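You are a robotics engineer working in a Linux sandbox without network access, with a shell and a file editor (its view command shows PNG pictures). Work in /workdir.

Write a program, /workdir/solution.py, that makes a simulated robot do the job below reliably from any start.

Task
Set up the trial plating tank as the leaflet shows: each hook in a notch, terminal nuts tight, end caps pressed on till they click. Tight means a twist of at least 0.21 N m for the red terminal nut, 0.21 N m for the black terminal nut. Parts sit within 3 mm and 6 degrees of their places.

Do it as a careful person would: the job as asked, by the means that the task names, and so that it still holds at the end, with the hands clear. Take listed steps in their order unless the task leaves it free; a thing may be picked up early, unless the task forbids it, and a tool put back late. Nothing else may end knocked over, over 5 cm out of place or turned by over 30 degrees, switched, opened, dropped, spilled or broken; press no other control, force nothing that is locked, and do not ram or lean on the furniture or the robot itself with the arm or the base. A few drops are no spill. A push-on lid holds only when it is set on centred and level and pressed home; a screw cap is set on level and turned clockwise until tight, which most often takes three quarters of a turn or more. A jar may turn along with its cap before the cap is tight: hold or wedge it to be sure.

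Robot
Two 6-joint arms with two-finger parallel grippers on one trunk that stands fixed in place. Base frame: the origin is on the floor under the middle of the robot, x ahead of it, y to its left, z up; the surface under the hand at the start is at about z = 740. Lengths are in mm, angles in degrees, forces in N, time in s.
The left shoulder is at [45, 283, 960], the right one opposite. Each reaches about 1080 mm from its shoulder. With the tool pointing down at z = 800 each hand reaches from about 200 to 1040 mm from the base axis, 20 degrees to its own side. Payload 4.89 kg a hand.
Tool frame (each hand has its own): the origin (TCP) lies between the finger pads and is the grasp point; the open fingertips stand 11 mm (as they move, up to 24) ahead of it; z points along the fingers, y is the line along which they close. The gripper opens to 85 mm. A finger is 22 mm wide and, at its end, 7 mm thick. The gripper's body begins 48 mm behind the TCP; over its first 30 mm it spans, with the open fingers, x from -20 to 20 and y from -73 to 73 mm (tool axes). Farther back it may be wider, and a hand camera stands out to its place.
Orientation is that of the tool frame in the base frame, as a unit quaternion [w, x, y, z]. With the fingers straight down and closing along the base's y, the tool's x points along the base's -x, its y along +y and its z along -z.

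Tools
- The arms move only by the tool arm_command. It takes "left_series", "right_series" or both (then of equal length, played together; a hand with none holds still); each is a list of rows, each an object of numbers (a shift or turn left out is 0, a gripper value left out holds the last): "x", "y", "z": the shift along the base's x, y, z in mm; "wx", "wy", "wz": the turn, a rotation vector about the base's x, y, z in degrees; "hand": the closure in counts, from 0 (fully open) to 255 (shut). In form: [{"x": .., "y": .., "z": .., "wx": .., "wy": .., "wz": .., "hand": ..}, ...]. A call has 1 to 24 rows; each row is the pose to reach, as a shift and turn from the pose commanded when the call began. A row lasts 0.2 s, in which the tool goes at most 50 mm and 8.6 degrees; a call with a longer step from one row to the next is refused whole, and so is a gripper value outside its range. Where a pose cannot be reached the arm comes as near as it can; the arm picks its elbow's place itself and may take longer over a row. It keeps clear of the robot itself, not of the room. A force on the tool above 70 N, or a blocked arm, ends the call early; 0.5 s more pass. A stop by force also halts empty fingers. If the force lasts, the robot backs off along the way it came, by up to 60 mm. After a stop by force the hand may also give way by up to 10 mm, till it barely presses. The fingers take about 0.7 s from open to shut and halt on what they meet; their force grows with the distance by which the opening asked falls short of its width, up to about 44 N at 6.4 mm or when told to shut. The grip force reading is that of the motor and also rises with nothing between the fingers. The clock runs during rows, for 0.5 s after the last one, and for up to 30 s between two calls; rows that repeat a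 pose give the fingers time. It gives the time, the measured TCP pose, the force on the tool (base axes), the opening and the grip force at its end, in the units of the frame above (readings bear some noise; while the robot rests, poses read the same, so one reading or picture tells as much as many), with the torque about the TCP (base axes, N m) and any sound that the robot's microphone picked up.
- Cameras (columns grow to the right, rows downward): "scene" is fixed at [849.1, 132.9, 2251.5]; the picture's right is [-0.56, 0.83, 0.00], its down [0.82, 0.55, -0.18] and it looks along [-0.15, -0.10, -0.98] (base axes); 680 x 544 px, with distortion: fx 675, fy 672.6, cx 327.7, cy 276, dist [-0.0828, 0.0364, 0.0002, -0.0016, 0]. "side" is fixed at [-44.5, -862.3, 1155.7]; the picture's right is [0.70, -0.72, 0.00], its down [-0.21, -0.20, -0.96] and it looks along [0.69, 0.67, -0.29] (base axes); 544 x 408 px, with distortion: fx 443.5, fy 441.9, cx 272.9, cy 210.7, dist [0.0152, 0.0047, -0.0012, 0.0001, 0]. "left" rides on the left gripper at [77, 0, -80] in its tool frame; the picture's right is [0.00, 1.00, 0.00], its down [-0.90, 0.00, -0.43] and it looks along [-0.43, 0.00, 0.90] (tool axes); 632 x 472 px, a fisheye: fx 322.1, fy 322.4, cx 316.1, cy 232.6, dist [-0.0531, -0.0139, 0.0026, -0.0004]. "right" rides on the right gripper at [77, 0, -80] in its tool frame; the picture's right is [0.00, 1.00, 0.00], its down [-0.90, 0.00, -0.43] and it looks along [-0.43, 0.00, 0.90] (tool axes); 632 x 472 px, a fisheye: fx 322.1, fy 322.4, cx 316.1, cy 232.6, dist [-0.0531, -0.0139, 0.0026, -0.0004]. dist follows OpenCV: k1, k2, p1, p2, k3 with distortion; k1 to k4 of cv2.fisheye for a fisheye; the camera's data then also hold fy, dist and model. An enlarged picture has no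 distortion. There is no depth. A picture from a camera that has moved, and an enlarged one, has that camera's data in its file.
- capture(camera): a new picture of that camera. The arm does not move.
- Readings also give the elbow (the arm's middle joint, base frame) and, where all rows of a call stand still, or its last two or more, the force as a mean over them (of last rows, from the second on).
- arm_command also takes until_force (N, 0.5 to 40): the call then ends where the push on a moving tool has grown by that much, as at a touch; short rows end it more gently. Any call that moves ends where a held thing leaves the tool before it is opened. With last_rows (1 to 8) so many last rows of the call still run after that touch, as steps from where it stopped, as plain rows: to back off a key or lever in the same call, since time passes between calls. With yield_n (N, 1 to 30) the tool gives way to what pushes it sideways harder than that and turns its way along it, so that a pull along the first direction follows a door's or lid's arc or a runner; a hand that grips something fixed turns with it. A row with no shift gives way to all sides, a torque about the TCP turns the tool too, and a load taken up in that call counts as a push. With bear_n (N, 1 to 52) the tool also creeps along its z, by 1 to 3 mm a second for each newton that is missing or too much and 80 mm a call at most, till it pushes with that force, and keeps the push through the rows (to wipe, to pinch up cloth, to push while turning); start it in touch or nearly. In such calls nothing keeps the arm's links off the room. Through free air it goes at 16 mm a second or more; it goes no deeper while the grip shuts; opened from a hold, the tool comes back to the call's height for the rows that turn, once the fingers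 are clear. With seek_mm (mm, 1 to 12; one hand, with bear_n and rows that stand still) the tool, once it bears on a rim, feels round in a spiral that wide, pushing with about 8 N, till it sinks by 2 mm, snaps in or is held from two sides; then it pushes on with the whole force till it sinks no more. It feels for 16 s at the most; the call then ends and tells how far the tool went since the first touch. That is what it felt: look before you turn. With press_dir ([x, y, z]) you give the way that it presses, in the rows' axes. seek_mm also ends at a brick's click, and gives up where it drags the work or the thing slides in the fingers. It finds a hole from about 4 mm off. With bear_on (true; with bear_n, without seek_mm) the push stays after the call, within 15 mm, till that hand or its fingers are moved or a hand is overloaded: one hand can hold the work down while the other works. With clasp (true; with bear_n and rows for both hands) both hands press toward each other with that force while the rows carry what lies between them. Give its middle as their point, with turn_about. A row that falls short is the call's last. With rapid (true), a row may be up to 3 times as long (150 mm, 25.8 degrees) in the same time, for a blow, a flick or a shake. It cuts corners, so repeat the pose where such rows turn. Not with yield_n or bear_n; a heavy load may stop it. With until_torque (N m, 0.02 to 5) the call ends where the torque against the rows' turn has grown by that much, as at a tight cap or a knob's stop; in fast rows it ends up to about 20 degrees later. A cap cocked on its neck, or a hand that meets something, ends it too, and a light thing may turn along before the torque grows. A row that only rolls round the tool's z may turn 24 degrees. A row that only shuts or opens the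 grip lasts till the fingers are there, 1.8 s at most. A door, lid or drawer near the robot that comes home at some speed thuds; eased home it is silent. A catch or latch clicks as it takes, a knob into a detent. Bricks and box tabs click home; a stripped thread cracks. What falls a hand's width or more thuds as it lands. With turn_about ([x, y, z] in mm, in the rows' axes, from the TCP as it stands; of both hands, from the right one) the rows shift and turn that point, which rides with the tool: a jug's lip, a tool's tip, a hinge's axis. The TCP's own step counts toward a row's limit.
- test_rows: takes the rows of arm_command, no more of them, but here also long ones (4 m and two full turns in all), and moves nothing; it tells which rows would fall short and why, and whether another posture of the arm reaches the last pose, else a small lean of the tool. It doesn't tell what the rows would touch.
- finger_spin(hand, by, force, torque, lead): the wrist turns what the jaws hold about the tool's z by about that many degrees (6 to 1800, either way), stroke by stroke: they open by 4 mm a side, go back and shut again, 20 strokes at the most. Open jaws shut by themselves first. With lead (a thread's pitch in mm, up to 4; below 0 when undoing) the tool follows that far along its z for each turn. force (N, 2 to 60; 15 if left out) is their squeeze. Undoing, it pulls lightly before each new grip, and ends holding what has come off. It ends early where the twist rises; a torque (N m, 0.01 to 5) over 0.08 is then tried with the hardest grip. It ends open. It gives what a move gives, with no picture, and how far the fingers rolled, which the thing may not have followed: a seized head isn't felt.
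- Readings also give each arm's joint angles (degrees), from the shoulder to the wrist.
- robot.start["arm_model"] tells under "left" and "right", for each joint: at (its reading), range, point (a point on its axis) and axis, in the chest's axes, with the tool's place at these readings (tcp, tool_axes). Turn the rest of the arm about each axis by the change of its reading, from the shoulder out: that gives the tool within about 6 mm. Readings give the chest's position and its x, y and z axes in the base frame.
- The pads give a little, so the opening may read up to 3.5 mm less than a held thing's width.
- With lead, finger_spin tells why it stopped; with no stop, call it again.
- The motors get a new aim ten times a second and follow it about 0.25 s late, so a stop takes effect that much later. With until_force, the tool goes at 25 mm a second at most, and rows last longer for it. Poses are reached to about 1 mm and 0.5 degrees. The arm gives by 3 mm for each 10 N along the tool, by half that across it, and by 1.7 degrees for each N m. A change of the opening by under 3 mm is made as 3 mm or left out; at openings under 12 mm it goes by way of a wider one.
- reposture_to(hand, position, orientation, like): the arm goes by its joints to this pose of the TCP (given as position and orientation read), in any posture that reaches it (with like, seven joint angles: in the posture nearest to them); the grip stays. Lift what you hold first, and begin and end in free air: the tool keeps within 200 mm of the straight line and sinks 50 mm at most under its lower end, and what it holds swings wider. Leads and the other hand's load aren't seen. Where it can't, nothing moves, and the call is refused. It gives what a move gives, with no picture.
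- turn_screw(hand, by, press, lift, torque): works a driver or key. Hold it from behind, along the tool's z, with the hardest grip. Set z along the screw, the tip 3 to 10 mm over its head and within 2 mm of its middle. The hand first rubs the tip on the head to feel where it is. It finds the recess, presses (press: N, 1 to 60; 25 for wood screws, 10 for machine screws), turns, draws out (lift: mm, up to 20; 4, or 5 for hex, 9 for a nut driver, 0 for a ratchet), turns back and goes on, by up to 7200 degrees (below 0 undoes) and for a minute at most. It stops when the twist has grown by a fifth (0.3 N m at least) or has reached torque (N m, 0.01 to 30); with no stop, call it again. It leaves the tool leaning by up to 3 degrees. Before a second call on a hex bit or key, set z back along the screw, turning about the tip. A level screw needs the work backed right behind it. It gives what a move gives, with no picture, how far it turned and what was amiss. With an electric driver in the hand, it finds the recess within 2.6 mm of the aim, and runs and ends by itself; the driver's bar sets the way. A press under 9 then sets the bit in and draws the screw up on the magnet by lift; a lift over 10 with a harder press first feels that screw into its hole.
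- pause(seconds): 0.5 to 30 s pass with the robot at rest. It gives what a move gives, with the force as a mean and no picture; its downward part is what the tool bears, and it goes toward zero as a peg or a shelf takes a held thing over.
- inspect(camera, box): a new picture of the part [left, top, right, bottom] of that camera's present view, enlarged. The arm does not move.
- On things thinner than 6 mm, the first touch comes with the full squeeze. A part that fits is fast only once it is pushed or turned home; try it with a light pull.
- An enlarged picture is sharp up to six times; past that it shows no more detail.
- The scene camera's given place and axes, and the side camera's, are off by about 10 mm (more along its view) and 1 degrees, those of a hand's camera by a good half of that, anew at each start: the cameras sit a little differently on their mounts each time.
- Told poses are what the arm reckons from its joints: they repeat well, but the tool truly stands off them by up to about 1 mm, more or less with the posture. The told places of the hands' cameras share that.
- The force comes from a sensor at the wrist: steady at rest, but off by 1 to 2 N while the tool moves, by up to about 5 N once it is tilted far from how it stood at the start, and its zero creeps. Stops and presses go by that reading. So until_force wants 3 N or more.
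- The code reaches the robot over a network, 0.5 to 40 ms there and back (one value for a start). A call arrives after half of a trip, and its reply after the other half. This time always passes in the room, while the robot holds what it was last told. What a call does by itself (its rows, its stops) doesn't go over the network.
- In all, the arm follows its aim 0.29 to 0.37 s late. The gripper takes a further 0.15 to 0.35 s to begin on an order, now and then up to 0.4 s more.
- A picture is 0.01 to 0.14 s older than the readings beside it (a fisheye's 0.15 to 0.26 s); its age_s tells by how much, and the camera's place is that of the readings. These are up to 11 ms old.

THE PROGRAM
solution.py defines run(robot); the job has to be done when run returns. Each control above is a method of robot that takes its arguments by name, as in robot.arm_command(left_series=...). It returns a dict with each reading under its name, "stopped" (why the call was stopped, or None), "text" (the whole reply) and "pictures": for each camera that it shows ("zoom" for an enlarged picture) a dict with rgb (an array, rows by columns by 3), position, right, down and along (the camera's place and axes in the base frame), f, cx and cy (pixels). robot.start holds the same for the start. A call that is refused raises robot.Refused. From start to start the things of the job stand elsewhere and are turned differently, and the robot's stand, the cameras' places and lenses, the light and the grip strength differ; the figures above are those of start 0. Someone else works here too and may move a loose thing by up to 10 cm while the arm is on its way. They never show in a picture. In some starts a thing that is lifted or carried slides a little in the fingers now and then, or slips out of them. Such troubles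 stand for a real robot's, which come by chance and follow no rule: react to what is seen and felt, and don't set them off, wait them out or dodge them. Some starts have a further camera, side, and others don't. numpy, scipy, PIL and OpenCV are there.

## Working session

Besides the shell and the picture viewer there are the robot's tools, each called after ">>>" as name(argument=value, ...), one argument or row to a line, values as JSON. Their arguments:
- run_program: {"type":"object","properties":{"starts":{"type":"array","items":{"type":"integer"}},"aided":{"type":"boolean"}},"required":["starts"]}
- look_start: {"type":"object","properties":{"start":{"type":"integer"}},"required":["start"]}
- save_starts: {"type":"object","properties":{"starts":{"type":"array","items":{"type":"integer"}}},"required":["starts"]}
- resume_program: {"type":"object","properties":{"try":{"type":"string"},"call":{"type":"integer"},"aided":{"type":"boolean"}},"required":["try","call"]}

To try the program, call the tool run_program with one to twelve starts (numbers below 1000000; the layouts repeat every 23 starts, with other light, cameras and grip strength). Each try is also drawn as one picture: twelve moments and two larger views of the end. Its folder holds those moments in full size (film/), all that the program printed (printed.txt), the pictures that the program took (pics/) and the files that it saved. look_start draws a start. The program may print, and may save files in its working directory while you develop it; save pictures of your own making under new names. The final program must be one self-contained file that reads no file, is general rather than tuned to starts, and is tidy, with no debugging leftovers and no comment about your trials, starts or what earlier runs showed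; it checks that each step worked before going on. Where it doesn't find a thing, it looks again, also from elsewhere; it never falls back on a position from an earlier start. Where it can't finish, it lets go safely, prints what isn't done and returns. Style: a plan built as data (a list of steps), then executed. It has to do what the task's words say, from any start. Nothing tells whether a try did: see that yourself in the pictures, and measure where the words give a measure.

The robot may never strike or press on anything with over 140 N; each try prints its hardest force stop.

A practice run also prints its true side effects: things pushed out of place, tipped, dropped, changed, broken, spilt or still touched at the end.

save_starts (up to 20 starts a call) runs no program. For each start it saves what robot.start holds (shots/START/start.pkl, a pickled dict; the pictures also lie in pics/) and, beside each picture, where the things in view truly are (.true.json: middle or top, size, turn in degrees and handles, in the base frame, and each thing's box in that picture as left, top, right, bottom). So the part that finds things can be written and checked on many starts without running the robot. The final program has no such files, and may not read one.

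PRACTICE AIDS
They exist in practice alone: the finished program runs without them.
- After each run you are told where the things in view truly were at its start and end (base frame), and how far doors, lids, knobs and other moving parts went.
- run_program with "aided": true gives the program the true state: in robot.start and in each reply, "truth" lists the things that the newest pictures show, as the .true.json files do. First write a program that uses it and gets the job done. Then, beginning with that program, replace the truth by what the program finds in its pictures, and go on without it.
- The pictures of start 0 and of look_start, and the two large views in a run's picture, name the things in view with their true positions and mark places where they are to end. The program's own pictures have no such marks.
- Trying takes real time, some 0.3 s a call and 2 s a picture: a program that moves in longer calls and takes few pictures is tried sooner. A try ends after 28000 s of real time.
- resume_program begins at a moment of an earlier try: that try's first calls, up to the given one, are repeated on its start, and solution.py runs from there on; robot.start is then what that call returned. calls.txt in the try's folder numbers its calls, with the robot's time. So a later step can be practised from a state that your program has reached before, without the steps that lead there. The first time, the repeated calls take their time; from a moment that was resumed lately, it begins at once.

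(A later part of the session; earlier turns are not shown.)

>>> run_program(
  starts=[133,156,122,103,116,105,108,112,113,118,106,115],
)

```text
start 133: the program ran to its end; ended at 2673 s after 1182 calls; force stops 0; side effects: none; picture: runs/031_start133/film.png
truly, at the start (base frame, mm): trial tank middle [670.0, -86.0, 811.0], turned -89.0 degrees; anode bar middle [663.0, 118.0, 761.0], turned 9.0 degrees; nickel anode middle [630.0, -436.0, 748.0], turned -106.0 degrees; nickel anode middle [764.0, -549.0, 745.0], turned 84.0 degrees; cathode bar middle [651.0, 202.0, 761.0], turned 9.0 degrees; brass test panel middle [449.0, -198.0, 744.0], turned -177.0 degrees; brass test panel middle [624.0, -353.0, 747.0], turned -138.0 degrees; brass test panel middle [732.0, -375.0, 750.0], turned -97.0 degrees; anode bar middle [657.0, 160.0, 761.0], turned 9.0 degrees; nickel anode middle [771.0, -281.0, 745.0], turned -144.0 degrees; nickel anode middle [551.0, -413.0, 759.0], turned -180.0 degrees; immersion heater middle [705.0, 305.0, 820.0], turned -89.0 degrees; stem thermometer middle [678.0, 406.0, 750.0], turned 123.0 degrees; air pipe middle [647.0, 304.0, 817.0], turned -89.0 degrees; red terminal nut middle [522.0, -119.0, 751.0], turned -56.0 degrees; end cap middle [503.0, -250.0, 749.0], turned 91.0 degrees
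truly, at the end (base frame, mm): trial tank middle [670.0, -86.0, 811.0], turned -89.0 degrees; anode bar middle [696.0, -85.0, 870.0], turned 91.0 degrees; nickel anode middle [695.0, -45.0, 828.0], turned -89.0 degrees; nickel anode middle [594.0, -47.0, 828.0], turned -89.0 degrees; cathode bar middle [645.0, -86.0, 870.0], turned -89.0 degrees; brass test panel middle [645.0, -27.0, 828.0], turned -88.0 degrees; brass test panel middle [646.0, -147.0, 828.0], turned -89.0 degrees; brass test panel middle [645.0, -87.0, 828.0], turned -89.0 degrees; anode bar middle [595.0, -87.0, 870.0], turned -89.0 degrees; nickel anode middle [696.0, -126.0, 828.0], turned -89.0 degrees; nickel anode middle [595.0, -128.0, 828.0], turned -89.0 degrees; immersion heater middle [747.0, -14.0, 833.0], turned -89.0 degrees; stem thermometer middle [748.0, -84.0, 822.0], turned -164.0 degrees; air pipe middle [750.0, -154.0, 830.0], turned -125.0 degrees; red terminal nut middle [697.0, -210.0, 884.0], turned 123.0 degrees; end cap middle [647.0, -211.0, 882.0], turned 64.0 degrees
The tank is set up.
2007 173 1182 254

start 156: the program ran to its end; ended at 2626 s after 1144 calls; force stops 0; side effects: none; picture: runs/031_start156/film.png
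truly, at the start (base frame, mm): trial tank middle [670.0, -86.0, 811.0], turned -89.0 degrees; anode bar middle [663.0, 118.0, 761.0], turned 9.0 degrees; nickel anode middle [630.0, -436.0, 748.0], turned -106.0 degrees; nickel anode middle [764.0, -549.0, 745.0], turned 84.0 degrees; cathode bar middle [651.0, 202.0, 761.0], turned 9.0 degrees; brass test panel middle [449.0, -198.0, 744.0], turned -177.0 degrees; brass test panel middle [624.0, -353.0, 747.0], turned -138.0 degrees; brass test panel middle [732.0, -375.0, 750.0], turned -97.0 degrees; anode bar middle [657.0, 160.0, 761.0], turned 9.0 degrees; nickel anode middle [771.0, -281.0, 745.0], turned -144.0 degrees; nickel anode middle [551.0, -413.0, 759.0], turned -180.0 degrees; immersion heater middle [705.0, 305.0, 820.0], turned -89.0 degrees; stem thermometer middle [678.0, 406.0, 750.0], turned 123.0 degrees; air pipe middle [647.0, 304.0, 817.0], turned -89.0 degrees; red terminal nut middle [522.0, -119.0, 751.0], turned -56.0 degrees; end cap middle [503.0, -250.0, 749.0], turned 91.0 degrees
truly, at the end (base frame, mm): trial tank middle [670.0, -86.0, 811.0], turned -89.0 degrees; anode bar middle [695.0, -85.0, 870.0], turned 91.0 degrees; nickel anode middle [694.0, -44.0, 828.0], turned -89.0 degrees; nickel anode middle [597.0, -128.0, 828.0], turned -89.0 degrees; cathode bar middle [645.0, -86.0, 870.0], turned -89.0 degrees; brass test panel middle [644.0, -25.0, 828.0], turned -89.0 degrees; brass test panel middle [647.0, -146.0, 828.0], turned -89.0 degrees; brass test panel middle [645.0, -86.0, 828.0], turned -89.0 degrees; anode bar middle [596.0, -87.0, 870.0], turned 91.0 degrees; nickel anode middle [695.0, -126.0, 828.0], turned -89.0 degrees; nickel anode middle [595.0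, -46.0, 828.0], turned -89.0 degrees; immersion heater middle [747.0, -14.0, 833.0], turned 87.0 degrees; stem thermometer middle [749.0, -84.0, 822.0], turned -166.0 degrees; air pipe middle [750.0, -154.0, 830.0], turned -98.0 degrees; red terminal nut middle [698.0, -210.0, 884.0], turned 120.0 degrees; end cap middle [593.0, 38.0, 882.0], turned 97.0 degrees
The tank is set up.
1894 155 1144 247

start 122: the program ran to its end; ended at 3090 s after 1485 calls; force stops 0; side effects: none; picture: runs/031_start122/film.png
truly, at the start (base frame, mm): trial tank middle [736.0, -118.0, 811.0], turned -88.0 degrees; anode bar middle [732.0, 72.0, 761.0], turned 2.0 degrees; nickel anode middle [766.0, -601.0, 745.0], turned -49.0 degrees; nickel anode middle [707.0, -374.0, 750.0], turned 126.0 degrees; cathode bar middle [729.0, 156.0, 761.0], turned 2.0 degrees; brass test panel middle [532.0, -474.0, 744.0], turned -108.0 degrees; brass test panel middle [564.0, -232.0, 744.0], turned 67.0 degrees; brass test panel middle [876.0, -324.0, 744.0], turned -164.0 degrees; anode bar middle [731.0, 114.0, 761.0], turned 2.0 degrees; nickel anode middle [767.0, -422.0, 751.0], turned 88.0 degrees; nickel anode middle [872.0, -476.0, 745.0], turned 163.0 degrees; immersion heater middle [785.0, 249.0, 820.0], turned -103.0 degrees; stem thermometer middle [673.0, 334.0, 750.0], turned 107.0 degrees; air pipe middle [729.0, 262.0, 817.0], turned -103.0 degrees; red terminal nut middle [485.0, -158.0, 751.0], turned -97.0 degrees; end cap middle [660.0, -303.0, 749.0], turned 6.0 degrees
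truly, at the end (base frame, mm): trial tank middle [735.0, -118.0, 811.0], turned -88.0 degrees; anode bar middle [761.0, -117.0, 870.0], turned 92.0 degrees; nickel anode middle [663.0, -160.0, 828.0], turned -88.0 degrees; nickel anode middle [761.0, -156.0, 828.0], turned -88.0 degrees; cathode bar middle [711.0, -119.0, 870.0], turned 92.0 degrees; brass test panel middle [712.0, -120.0, 828.0], turned -88.0 degrees; brass test panel middle [709.0, -59.0, 828.0], turned -86.0 degrees; brass test panel middle [713.0, -180.0, 828.0], turned -87.0 degrees; anode bar middle [661.0, -119.0, 870.0], turned 92.0 degrees; nickel anode middle [760.0, -78.0, 828.0], turned -88.0 degrees; nickel anode middle [660.0, -79.0, 828.0], turned -88.0 degrees; immersion heater middle [812.0, -45.0, 833.0], turned 92.0 degrees; stem thermometer middle [815.0, -116.0, 822.0], turned 143.0 degrees; air pipe middle [816.0, -185.0, 830.0], turned -119.0 degrees; red terminal nut middle [764.0, -242.0, 884.0], turned 155.0 degrees; end cap middle [714.0, -244.0, 882.0], turned 99.0 degrees
The tank is set up.
2194 188 1485 349

start 103: the program ran to its end; ended at 2565 s after 1125 calls; force stops 0; side effects: none; picture: runs/031_start103/film.png
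truly, at the start (base frame, mm): trial tank middle [687.0, -103.0, 811.0], turned -2.0 degrees; anode bar middle [679.0, 68.0, 761.0], turned 1.0 degrees; nickel anode middle [701.0, -263.0, 745.0], turned -68.0 degrees; nickel anode middle [525.0, -265.0, 745.0], turned -93.0 degrees; cathode bar middle [677.0, 152.0, 761.0], turned 1.0 degrees; brass test panel middle [752.0, -343.0, 750.0], turned -90.0 degrees; brass test panel middle [654.0, -470.0, 744.0], turned 179.0 degrees; brass test panel middle [875.0, -521.0, 744.0], turned 31.0 degrees; anode bar middle [678.0, 110.0, 761.0], turned 1.0 degrees; nickel anode middle [798.0, -546.0, 750.0], turned -149.0 degrees; nickel anode middle [865.0, -393.0, 745.0], turned 43.0 degrees; immersion heater middle [773.0, 277.0, 820.0], turned -88.0 degrees; stem thermometer middle [664.0, 347.0, 750.0], turned 86.0 degrees; air pipe middle [715.0, 276.0, 817.0], turned -88.0 degrees; red terminal nut middle [476.0, -104.0, 751.0], turned 8.0 degrees; end cap middle [776.0, -271.0, 749.0], turned -5.0 degrees
truly, at the end (base frame, mm): trial tank middle [687.0, -103.0, 811.0], turned -2.0 degrees; anode bar middle [688.0, -77.0, 870.0], turned 178.0 degrees; nickel anode middle [644.0, -175.0, 828.0], turned -2.0 degrees; nickel anode middle [648.0, -75.0, 828.0], turned -3.0 degrees; cathode bar middle [685.0, -127.0, 870.0], turned -3.0 degrees; brass test panel middle [686.0, -128.0, 828.0], turned -3.0 degrees; brass test panel middle [746.0, -131.0, 828.0], turned -2.0 degrees; brass test panel middle [626.0, -125.0, 828.0], turned -3.0 degrees; anode bar middle [684.0, -177.0, 870.0], turned 178.0 degrees; nickel anode middle [724.0, -179.0, 828.0], turned -3.0 degrees; nickel anode middle [728.0, -79.0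, 828.0], turned -3.0 degrees; immersion heater middle [620.0, -21.0, 833.0], turned -4.0 degrees; stem thermometer middle [690.0, -24.0, 822.0], turned 158.0 degrees; air pipe middle [760.0, -27.0, 830.0], turned -149.0 degrees; red terminal nut middle [813.0, -82.0, 884.0], turned -34.0 degrees; end cap middle [811.0, -132.0, 882.0], turned -50.0 degrees
The tank is set up.
1773 137 1125 257

start 116: the program ran to its end; ended at 2950 s after 1305 calls; force stops 0; side effects: none; picture: runs/031_start116/film.png
truly, at the start (base frame, mm): trial tank middle [621.0, -179.0, 811.0], turned -93.0 degrees; anode bar middle [661.0, 22.0, 761.0], turned 8.0 degrees; nickel anode middle [768.0, -179.0, 745.0], turned -11.0 degrees; nickel anode middle [507.0, -483.0, 745.0], turned 153.0 degrees; cathode bar middle [649.0, 105.0, 761.0], turned 8.0 degrees; brass test panel middle [467.0, -106.0, 761.0], turned -99.0 degrees; brass test panel middle [745.0, -472.0, 750.0], turned -129.0 degrees; brass test panel middle [522.0, -407.0, 752.0], turned 78.0 degrees; anode bar middle [655.0, 63.0, 761.0], turned 8.0 degrees; nickel anode middle [764.0, -362.0, 779.0], turned -93.0 degrees; nickel anode middle [699.0, -401.0, 750.0], turned -100.0 degrees; immersion heater middle [624.0, 236.0, 820.0], turned -80.0 degrees; stem thermometer middle [716.0, 343.0, 762.0], turned -50.0 degrees; air pipe middle [567.0, 226.0, 817.0], turned -80.0 degrees; red terminal nut middle [442.0, -288.0, 751.0], turned 117.0 degrees; end cap middle [397.0, -133.0, 749.0], turned -99.0 degrees
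truly, at the end (base frame, mm): trial tank middle [616.0, -178.0, 811.0], turned -92.0 degrees; anode bar middle [642.0, -179.0, 870.0], turned 88.0 degrees; nickel anode middle [541.0, -216.0, 828.0], turned -92.0 degrees; nickel anode middle [544.0, -135.0, 828.0], turned -92.0 degrees; cathode bar middle [592.0, -176.0, 870.0], turned 88.0 degrees; brass test panel middle [590.0, -237.0, 828.0], turned -92.0 degrees; brass test panel middle [592.0, -177.0, 828.0], turned -91.0 degrees; brass test panel middle [594.0, -117.0, 828.0], turned -91.0 degrees; anode bar middle [543.0, -175.0, 870.0], turned 88.0 degrees; nickel anode middle [644.0, -139.0, 828.0], turned -92.0 degrees; nickel anode middle [640.0, -220.0, 828.0], turned -92.0 degrees; immersion heater middle [698.0, -111.0, 833.0], turned 88.0 degrees; stem thermometer middle [695.0, -181.0, 822.0], turned -53.0 degrees; air pipe middle [692.0, -251.0, 830.0], turned 169.0 degrees; red terminal nut middle [537.0, -300.0, 884.0], turned 18.0 degrees; end cap middle [547.0, -50.0, 882.0], turned 8.0 degrees
The tank is set up.
2209 202 1305 283

start 105: the program ran to its end; ended at 3273 s after 1505 calls; force stops 0; side effects: none; picture: runs/031_start105/film.png
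truly, at the start (base frame, mm): trial tank middle [740.0, -165.0, 811.0], turned -93.0 degrees; anode bar middle [774.0, 38.0, 761.0], turned -8.0 degrees; nickel anode middle [875.0, -545.0, 748.0], turned 127.0 degrees; nickel anode middle [569.0, -425.0, 745.0], turned -153.0 degrees; cathode bar middle [785.0, 121.0, 761.0], turned -8.0 degrees; brass test panel middle [663.0, -520.0, 744.0], turned 167.0 degrees; brass test panel middle [507.0, -348.0, 761.0], turned 99.0 degrees; brass test panel middle [862.0, -363.0, 744.0], turned -140.0 degrees; anode bar middle [779.0, 79.0, 761.0], turned -8.0 degrees; nickel anode middle [966.0, -572.0, 745.0], turned 60.0 degrees; nickel anode middle [658.0, -393.0, 745.0], turned -124.0 degrees; immersion heater middle [856.0, 224.0, 820.0], turned -94.0 degrees; stem thermometer middle [709.0, 268.0, 755.0], turned 29.0 degrees; air pipe middle [798.0, 228.0, 817.0], turned -94.0 degrees; red terminal nut middle [589.0, -209.0, 751.0], turned 49.0 degrees; end cap middle [540.0, -343.0, 749.0], turned 111.0 degrees
truly, at the end (base frame, mm): trial tank middle [739.0, -166.0, 811.0], turned -93.0 degrees; anode bar middle [766.0, -167.0, 870.0], turned -93.0 degrees; nickel anode middle [763.0, -207.0, 828.0], turned -93.0 degrees; nickel anode middle [667.0, -122.0, 828.0], turned -93.0 degrees; cathode bar middle [714.0, -164.0, 870.0], turned -93.0 degrees; brass test panel middle [717.0, -104.0, 828.0], turned -93.0 degrees; brass test panel middle [710.0, -223.0, 828.0], turned -93.0 degrees; brass test panel middle [715.0, -165.0, 828.0], turned -93.0 degrees; anode bar middle [666.0, -162.0, 870.0], turned -93.0 degrees; nickel anode middle [768.0, -127.0, 828.0], turned -93.0 degrees; nickel anode middle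 [663.0, -202.0, 828.0], turned -93.0 degrees; immersion heater middle [822.0, -100.0, 833.0], turned -91.0 degrees; stem thermometer middle [818.0, -170.0, 822.0], turned 176.0 degrees; air pipe middle [814.0, -240.0, 830.0], turned -141.0 degrees; red terminal nut middle [758.0, -292.0, 884.0], turned 73.0 degrees; end cap middle [672.0, -37.0, 882.0], turned 145.0 degrees
The tank is set up.
2321 251 1505 341

start 108: the program ran to its end; ended at 2784 s after 1241 calls; force stops 0; side effects: none; picture: runs/031_start108/film.png
truly, at the start (base frame, mm): trial tank middle [692.0, -27.0, 811.0], turned -88.0 degrees; anode bar middle [504.0, 16.0, 747.0], turned 78.0 degrees; nickel anode middle [826.0, -219.0, 745.0], turned 157.0 degrees; nickel anode middle [682.0, -457.0, 745.0], turned -145.0 degrees; cathode bar middle [589.0, 313.0, 747.0], turned 1.0 degrees; brass test panel middle [852.0, -287.0, 744.0], turned 116.0 degrees; brass test panel middle [720.0, -334.0, 806.0], turned -62.0 degrees; brass test panel middle [440.0, -347.0, 744.0], turned -72.0 degrees; anode bar middle [513.0, 195.0, 756.0], turned -180.0 degrees; nickel anode middle [639.0, -318.0, 745.0], turned 2.0 degrees; nickel anode middle [875.0, -424.0, 745.0], turned 88.0 degrees; immersion heater middle [763.0, 404.0, 820.0], turned -76.0 degrees; stem thermometer middle [584.0, 475.0, 796.0], turned -76.0 degrees; air pipe middle [707.0, 389.0, 817.0], turned -76.0 degrees; red terminal nut middle [422.0, -116.0, 751.0], turned -100.0 degrees; end cap middle [459.0, -206.0, 749.0], turned -82.0 degrees
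truly, at the end (base frame, mm): trial tank middle [691.0, -27.0, 811.0], turned -88.0 degrees; anode bar middle [717.0, -26.0, 870.0], turned 92.0 degrees; nickel anode middle [615.0, 10.0, 828.0], turned -88.0 degrees; nickel anode middle [719.0, -67.0, 828.0], turned -88.0 degrees; cathode bar middle [667.0, -27.0, 870.0], turned -88.0 degrees; brass test panel middle [669.0, -88.0, 828.0], turned -88.0 degrees; brass test panel middle [664.0, 32.0, 828.0], turned -88.0 degrees; brass test panel middle [666.0, -28.0, 828.0], turned -88.0 degrees; anode bar middle [617.0, -29.0, 870.0], turned -88.0 degrees; nickel anode middle [716.0, 14.0, 828.0], turned -88.0 degrees; nickel anode middle [617.0, -70.0, 828.0], turned -88.0 degrees; immersion heater middle [768.0, 46.0, 833.0], turned -89.0 degrees; stem thermometer middle [770.0, -25.0, 822.0], turned -151.0 degrees; air pipe middle [772.0, -95.0, 830.0], turned -76.0 degrees; red terminal nut middle [620.0, -154.0, 884.0], turned -7.0 degrees; end cap middle [613.0, 96.0, 882.0], turned 26.0 degrees
The tank is set up.
1901 149 1241 271

start 112: the program ran to its end; ended at 4388 s after 2210 calls; force stops 2, the hardest at 70 N; side effects: none; picture: runs/031_start112/film.png
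truly, at the start (base frame, mm): trial tank middle [632.0, 19.0, 811.0], turned -89.0 degrees; anode bar middle [458.0, 209.0, 747.0], turned 93.0 degrees; nickel anode middle [803.0, -343.0, 745.0], turned 20.0 degrees; nickel anode middle [751.0, -395.0, 794.0], turned -124.0 degrees; cathode bar middle [648.0, 303.0, 761.0], turned -2.0 degrees; brass test panel middle [580.0, -184.0, 750.0], turned -113.0 degrees; brass test panel middle [470.0, -267.0, 744.0], turned 15.0 degrees; brass test panel middle [689.0, -351.0, 752.0], turned 96.0 degrees; anode bar middle [647.0, 261.0, 761.0], turned -2.0 degrees; nickel anode middle [779.0, -87.0, 745.0], turned -156.0 degrees; nickel anode middle [589.0, -277.0, 750.0], turned 108.0 degrees; immersion heater middle [680.0, 393.0, 820.0], turned -92.0 degrees; stem thermometer middle [686.0, 504.0, 757.0], turned -122.0 degrees; air pipe middle [622.0, 395.0, 817.0], turned -92.0 degrees; red terminal nut middle [464.0, 28.0, 751.0], turned 16.0 degrees; end cap middle [564.0, -183.0, 749.0], turned 93.0 degrees
truly, at the end (base frame, mm): trial tank middle [631.0, 19.0, 811.0], turned -89.0 degrees; anode bar middle [656.0, 20.0, 870.0], turned -89.0 degrees; nickel anode middle [557.0, -22.0, 828.0], turned -89.0 degrees; nickel anode middle [555.0, 58.0, 828.0], turned -88.0 degrees; cathode bar middle [607.0, 19.0, 870.0], turned -89.0 degrees; brass test panel middle [606.0, 19.0, 828.0], turned -89.0 degrees; brass test panel middle [606.0, 79.0, 828.0], turned -89.0 degrees; brass test panel middle [608.0, -41.0, 828.0], turned -89.0 degrees; anode bar middle [556.0, 19.0, 870.0], turned -89.0 degrees; nickel anode middle [657.0, -21.0, 828.0], turned -89.0 degrees; nickel anode middle [655.0, 61.0, 828.0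], turned -89.0 degrees; immersion heater middle [709.0, 91.0, 833.0], turned 91.0 degrees; stem thermometer middle [710.0, 21.0, 822.0], turned -79.0 degrees; air pipe middle [711.0, -50.0, 830.0], turned 117.0 degrees; red terminal nut middle [659.0, -105.0, 884.0], turned 106.0 degrees; end cap middle [654.0, 145.0, 882.0], turned 163.0 degrees
The tank is set up.
2935 359 2210 569

start 113: the program ran to its end; ended at 2355 s after 986 calls; force stops 0; side effects: none; picture: runs/031_start113/film.png
truly, at the start (base frame, mm): trial tank middle [634.0, 32.0, 811.0], turned -87.0 degrees; anode bar middle [567.0, 239.0, 761.0], turned -6.0 degrees; nickel anode middle [431.0, 0.0, 745.0], turned -129.0 degrees; nickel anode middle [556.0, -320.0, 752.0], turned -66.0 degrees; cathode bar middle [576.0, 323.0, 761.0], turned -6.0 degrees; brass test panel middle [745.0, -300.0, 795.0], turned -108.0 degrees; brass test panel middle [398.0, -283.0, 744.0], turned -35.0 degrees; brass test panel middle [452.0, -365.0, 744.0], turned 32.0 degrees; anode bar middle [572.0, 281.0, 761.0], turned -6.0 degrees; nickel anode middle [799.0, -208.0, 745.0], turned 83.0 degrees; nickel anode middle [656.0, -415.0, 745.0], turned -106.0 degrees; immersion heater middle [667.0, 438.0, 820.0], turned -83.0 degrees; stem thermometer middle [745.0, 571.0, 796.0], turned 108.0 degrees; air pipe middle [610.0, 430.0, 817.0], turned -83.0 degrees; red terminal nut middle [414.0, 114.0, 751.0], turned -93.0 degrees; end cap middle [487.0, -84.0, 749.0], turned -27.0 degrees
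truly, at the end (base frame, mm): trial tank middle [634.0, 31.0, 811.0], turned -87.0 degrees; anode bar middle [660.0, 32.0, 870.0], turned -87.0 degrees; nickel anode middle [558.0, 66.0, 828.0], turned -87.0 degrees; nickel anode middle [658.0, 72.0, 828.0], turned -87.0 degrees; cathode bar middle [610.0, 30.0, 870.0], turned -87.0 degrees; brass test panel middle [612.0, -31.0, 828.0], turned -87.0 degrees; brass test panel middle [609.0, 29.0, 828.0], turned -86.0 degrees; brass test panel middle [607.0, 89.0, 828.0], turned -87.0 degrees; anode bar middle [560.0, 27.0, 870.0], turned -87.0 degrees; nickel anode middle [662.0, -9.0, 828.0], turned -87.0 degrees; nickel anode middle [563.0, -13.0, 828.0], turned -86.0 degrees; immersion heater middle [709.0, 105.0, 833.0], turned 93.0 degrees; stem thermometer middle [713.0, 35.0, 822.0], turned 44.0 degrees; air pipe middle [717.0, -34.0, 830.0], turned -52.0 degrees; red terminal nut middle [667.0, -92.0, 884.0], turned 167.0 degrees; end cap middle [653.0, 157.0, 882.0], turned 49.0 degrees
The tank is set up.
1653 133 986 214

start 118: the program ran to its end; ended at 2588 s after 1137 calls; force stops 0; side effects: none; picture: runs/031_start118/film.png
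truly, at the start (base frame, mm): trial tank middle [583.0, 51.0, 811.0], turned -4.0 degrees; anode bar middle [720.0, 207.0, 761.0], turned -2.0 degrees; nickel anode middle [588.0, -171.0, 745.0], turned -158.0 degrees; nickel anode middle [539.0, -198.0, 745.0], turned -29.0 degrees; cathode bar middle [721.0, 320.0, 747.0], turned -2.0 degrees; brass test panel middle [585.0, -415.0, 744.0], turned -45.0 degrees; brass test panel middle [867.0, -409.0, 754.0], turned 49.0 degrees; brass test panel middle [552.0, -304.0, 744.0], turned 117.0 degrees; anode bar middle [575.0, 267.0, 757.0], turned 177.0 degrees; nickel anode middle [739.0, -466.0, 745.0], turned 11.0 degrees; nickel anode middle [733.0, -399.0, 745.0], turned 98.0 degrees; immersion heater middle [702.0, 398.0, 820.0], turned -87.0 degrees; stem thermometer middle [765.0, 522.0, 796.0], turned 124.0 degrees; air pipe middle [645.0, 394.0, 817.0], turned -87.0 degrees; red terminal nut middle [389.0, -35.0, 751.0], turned 60.0 degrees; end cap middle [495.0, -64.0, 749.0], turned 158.0 degrees
truly, at the end (base frame, mm): trial tank middle [583.0, 51.0, 811.0], turned -4.0 degrees; anode bar middle [586.0, 76.0, 870.0], turned -5.0 degrees; nickel anode middle [617.0, -27.0, 828.0], turned -3.0 degrees; nickel anode middle [538.0, -21.0, 828.0], turned -5.0 degrees; cathode bar middle [581.0, 26.0, 870.0], turned -4.0 degrees; brass test panel middle [582.0, 25.0, 828.0], turned -4.0 degrees; brass test panel middle [641.0, 21.0, 828.0], turned -4.0 degrees; brass test panel middle [522.0, 30.0, 828.0], turned -4.0 degrees; anode bar middle [578.0, -24.0, 870.0], turned 176.0 degrees; nickel anode middle [626.0, 72.0, 828.0], turned -5.0 degrees; nickel anode middle [547.0, 78.0, 828.0], turned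 -5.0 degrees; immersion heater middle [519.0, 135.0, 833.0], turned 177.0 degrees; stem thermometer middle [589.0, 129.0, 822.0], turned 23.0 degrees; air pipe middle [659.0, 124.0, 830.0], turned 149.0 degrees; red terminal nut middle [710.0, 66.0, 884.0], turned -77.0 degrees; end cap middle [460.0, 86.0, 882.0], turned -88.0 degrees
The tank is set up.
1965 161 1137 247

start 106: the program ran to its end; ended at 2630 s after 1179 calls; force stops 0; side effects: none; picture: runs/031_start106/film.png
truly, at the start (base frame, mm): trial tank middle [699.0, -19.0, 811.0], turned -84.0 degrees; anode bar middle [707.0, 179.0, 761.0], turned 1.0 degrees; nickel anode middle [680.0, -271.0, 748.0], turned -37.0 degrees; nickel anode middle [529.0, -174.0, 745.0], turned 103.0 degrees; cathode bar middle [648.0, 428.0, 747.0], turned 178.0 degrees; brass test panel middle [898.0, -275.0, 744.0], turned 81.0 degrees; brass test panel middle [808.0, -455.0, 744.0], turned -21.0 degrees; brass test panel middle [600.0, -450.0, 744.0], turned -114.0 degrees; anode bar middle [706.0, 221.0, 761.0], turned 1.0 degrees; nickel anode middle [524.0, -383.0, 745.0], turned -32.0 degrees; nickel anode middle [893.0, -369.0, 745.0], turned 80.0 degrees; immersion heater middle [745.0, 335.0, 820.0], turned -93.0 degrees; stem thermometer middle [906.0, 434.0, 796.0], turned 56.0 degrees; air pipe middle [687.0, 338.0, 817.0], turned -93.0 degrees; red terminal nut middle [501.0, -109.0, 751.0], turned -50.0 degrees; end cap middle [547.0, -112.0, 749.0], turned 75.0 degrees
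truly, at the end (base frame, mm): trial tank middle [699.0, -19.0, 811.0], turned -84.0 degrees; anode bar middle [725.0, -16.0, 870.0], turned -84.0 degrees; nickel anode middle [720.0, 25.0, 828.0], turned -84.0 degrees; nickel anode middle [629.0, -67.0, 828.0], turned -84.0 degrees; cathode bar middle [675.0, -21.0, 870.0], turned 96.0 degrees; brass test panel middle [680.0, -80.0, 828.0], turned -84.0 degrees; brass test panel middle [675.0, -21.0, 828.0], turned -84.0 degrees; brass test panel middle [668.0, 39.0, 828.0], turned -84.0 degrees; anode bar middle [625.0, -27.0, 870.0], turned -84.0 degrees; nickel anode middle [620.0, 14.0, 828.0], turned -84.0 degrees; nickel anode middle [729.0, -57.0, 828.0], turned -83.0 degrees; immersion heater middle [770.0, 60.0, 833.0], turned 96.0 degrees; stem thermometer middle [777.0, -10.0, 822.0], turned 72.0 degrees; air pipe middle [785.0, -80.0, 830.0], turned -121.0 degrees; red terminal nut middle [638.0, -151.0, 884.0], turned -155.0 degrees; end cap middle [711.0, 108.0, 882.0], turned 72.0 degrees
The tank is set up.
1860 155 1179 255

start 115: the program ran to its end; ended at 3062 s after 1427 calls; force stops 0; side effects: none; picture: runs/031_start115/film.png
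truly, at the start (base frame, mm): trial tank middle [613.0, -80.0, 811.0], turned 164.0 degrees; anode bar middle [657.0, 114.0, 761.0], turned 3.0 degrees; nickel anode middle [704.0, -585.0, 745.0], turned 16.0 degrees; nickel anode middle [797.0, -400.0, 750.0], turned -27.0 degrees; cathode bar middle [651.0, 382.0, 747.0], turned 175.0 degrees; brass test panel middle [486.0, -243.0, 744.0], turned 143.0 degrees; brass test panel middle [742.0, -289.0, 752.0], turned -88.0 degrees; brass test panel middle [477.0, -428.0, 744.0], turned 84.0 degrees; anode bar middle [654.0, 156.0, 761.0], turned 3.0 degrees; nickel anode middle [615.0, -500.0, 745.0], turned 51.0 degrees; nickel anode middle [736.0, -419.0, 753.0], turned -169.0 degrees; immersion heater middle [714.0, 290.0, 820.0], turned -87.0 degrees; stem thermometer middle [725.0, 227.0, 757.0], turned 51.0 degrees; air pipe middle [656.0, 287.0, 817.0], turned -87.0 degrees; red terminal nut middle [605.0, -284.0, 751.0], turned 76.0 degrees; end cap middle [414.0, -171.0, 749.0], turned 114.0 degrees
truly, at the end (base frame, mm): trial tank middle [612.0, -80.0, 811.0], turned 164.0 degrees; anode bar middle [633.0, -8.0, 870.0], turned -16.0 degrees; nickel anode middle [595.0, 3.0, 828.0], turned 164.0 degrees; nickel anode middle [566.0, -92.0, 828.0], turned 164.0 degrees; cathode bar middle [619.0, -56.0, 870.0], turned 164.0 degrees; brass test panel middle [619.0, -56.0, 828.0], turned 164.0 degrees; brass test panel middle [562.0, -39.0, 828.0], turned 164.0 degrees; brass test panel middle [678.0, -73.0, 828.0], turned 165.0 degrees; anode bar middle [605.0, -104.0, 870.0], turned -16.0 degrees; nickel anode middle [672.0, -19.0, 828.0], turned 164.0 degrees; nickel anode middle [643.0, -114.0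, 828.0], turned 164.0 degrees; immersion heater middle [657.0, -175.0, 833.0], turned 163.0 degrees; stem thermometer middle [590.0, -155.0, 822.0], turned 155.0 degrees; air pipe middle [523.0, -136.0, 830.0], turned -137.0 degrees; red terminal nut middle [513.0, 27.0, 884.0], turned -48.0 degrees; end cap middle [725.0, -139.0, 882.0], turned -130.0 degrees
The tank is set up.
2126 160 1427 330
```

```bash
cd /workdir; python3 w/tr.py '031_start112' | cut -c1-4500
```

```text
031_start112 (cf)(cf)(cf)(cf)(cf)(cf)(cf)(cf)(cf)(cf)(comb)(comb)missing {'cap': 1} [[0.98,1.0,1.0] [1.01,1.0,0.99]] #-2 SLIDEtank(reloc)(cf) kr(cf) #-1 SLIDEtank(reloc) #0 k<sight F 0.02 n4>(cf(comb) no) ks0, #1 ks3, #2 ks<g2 0.50 0.51 [-0.0,-0.2,-3.6,0.1,-0.1,-0.1] n15>s<g2 0.51 0.51 [0.0,0.0,-3.6,0.0,0.1,0.0] n16>1, #3 ks<g2 0.63 0.63 [-0.4,0.3,-3.1,0.6,-0.1,-0.3] n20>s1, #4 ks1, #5 k<sight F 0.10 n27>(cf(comb)[anode bar[425,212,747]z1.0 s0.64] no) ks1, #6 ks8,T #7 ks8,<c904 finger_spin the jaws are shut,and hold nothing><c905 finger_spin the jaws are shut,and hold nothing><c906 finger_spin the jaws are shut,and hold nothing><c907 finger_spin the jaws are shut,and hold nothing>(cf(comb)<c944 arm_command stopped in row 8 (left hand): the force on the tool passed its limit at 70 N (the readings are from after the stop); the commanded>[black nut[607,262,753]z0.02 s0.55] no)<c944 the nut did not get tight> k<sight F 0.09 n40>(cf(comb)[black nut[605,274,753]z0.0 s0.62] no) khs8,T #8(AGAIN)(SEARCH)(comb)[red nut[404,28,750]z1.0 s0.55](cf) k<DROP[404,28,820]>(SEARCH)(comb)[red nut[404,31,751]z1.0 s0.50] ks8,T #9 ks3,* #10 ks3,* #11(AGAIN)(SEARCH)(comb)[cap[564,-183,749]z1.0 s0.48](cf) kr(cf) kr(cf) ks4,* #12 ks6, #13 ks3, #14 kr(cf) kr<unshi T 0.42 n84>(cf) kr(cf) khs-0, #15 khs-1, #16 khs0, #17 khs<DROP[494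,188,948]>(SEARCH)(comb)[anode[561,211,762]z0.07 s0.55] ks0, #18 k<c2134 arm_command stopped in row 1 (left hand): the force on the tool passed its limit at 70 N (the readings are from after the stop); the commanded><unshi F 0.26 n115>hs<g2 0.41 0.41 [0.1,0.3,-0.1,-0.1,0.3,-0.0] n119>0, #-1 review<ss True 0.40 [-0.1,1.1,-1.2,-0.1,0.8,165.0] n122><ss True 0.45 [0.4,-0.1,-0.2,-0.1,0.4,-1.0] n124><ss True 0.42 [-0.9,-0.7,-0.2,-0.3,-0.3,0.5] n129><ss True 0.40 [0.6,-0.5,-0.3,-0.1,-0.3,0.5] n130>(reloc) #-1 END@4387
```

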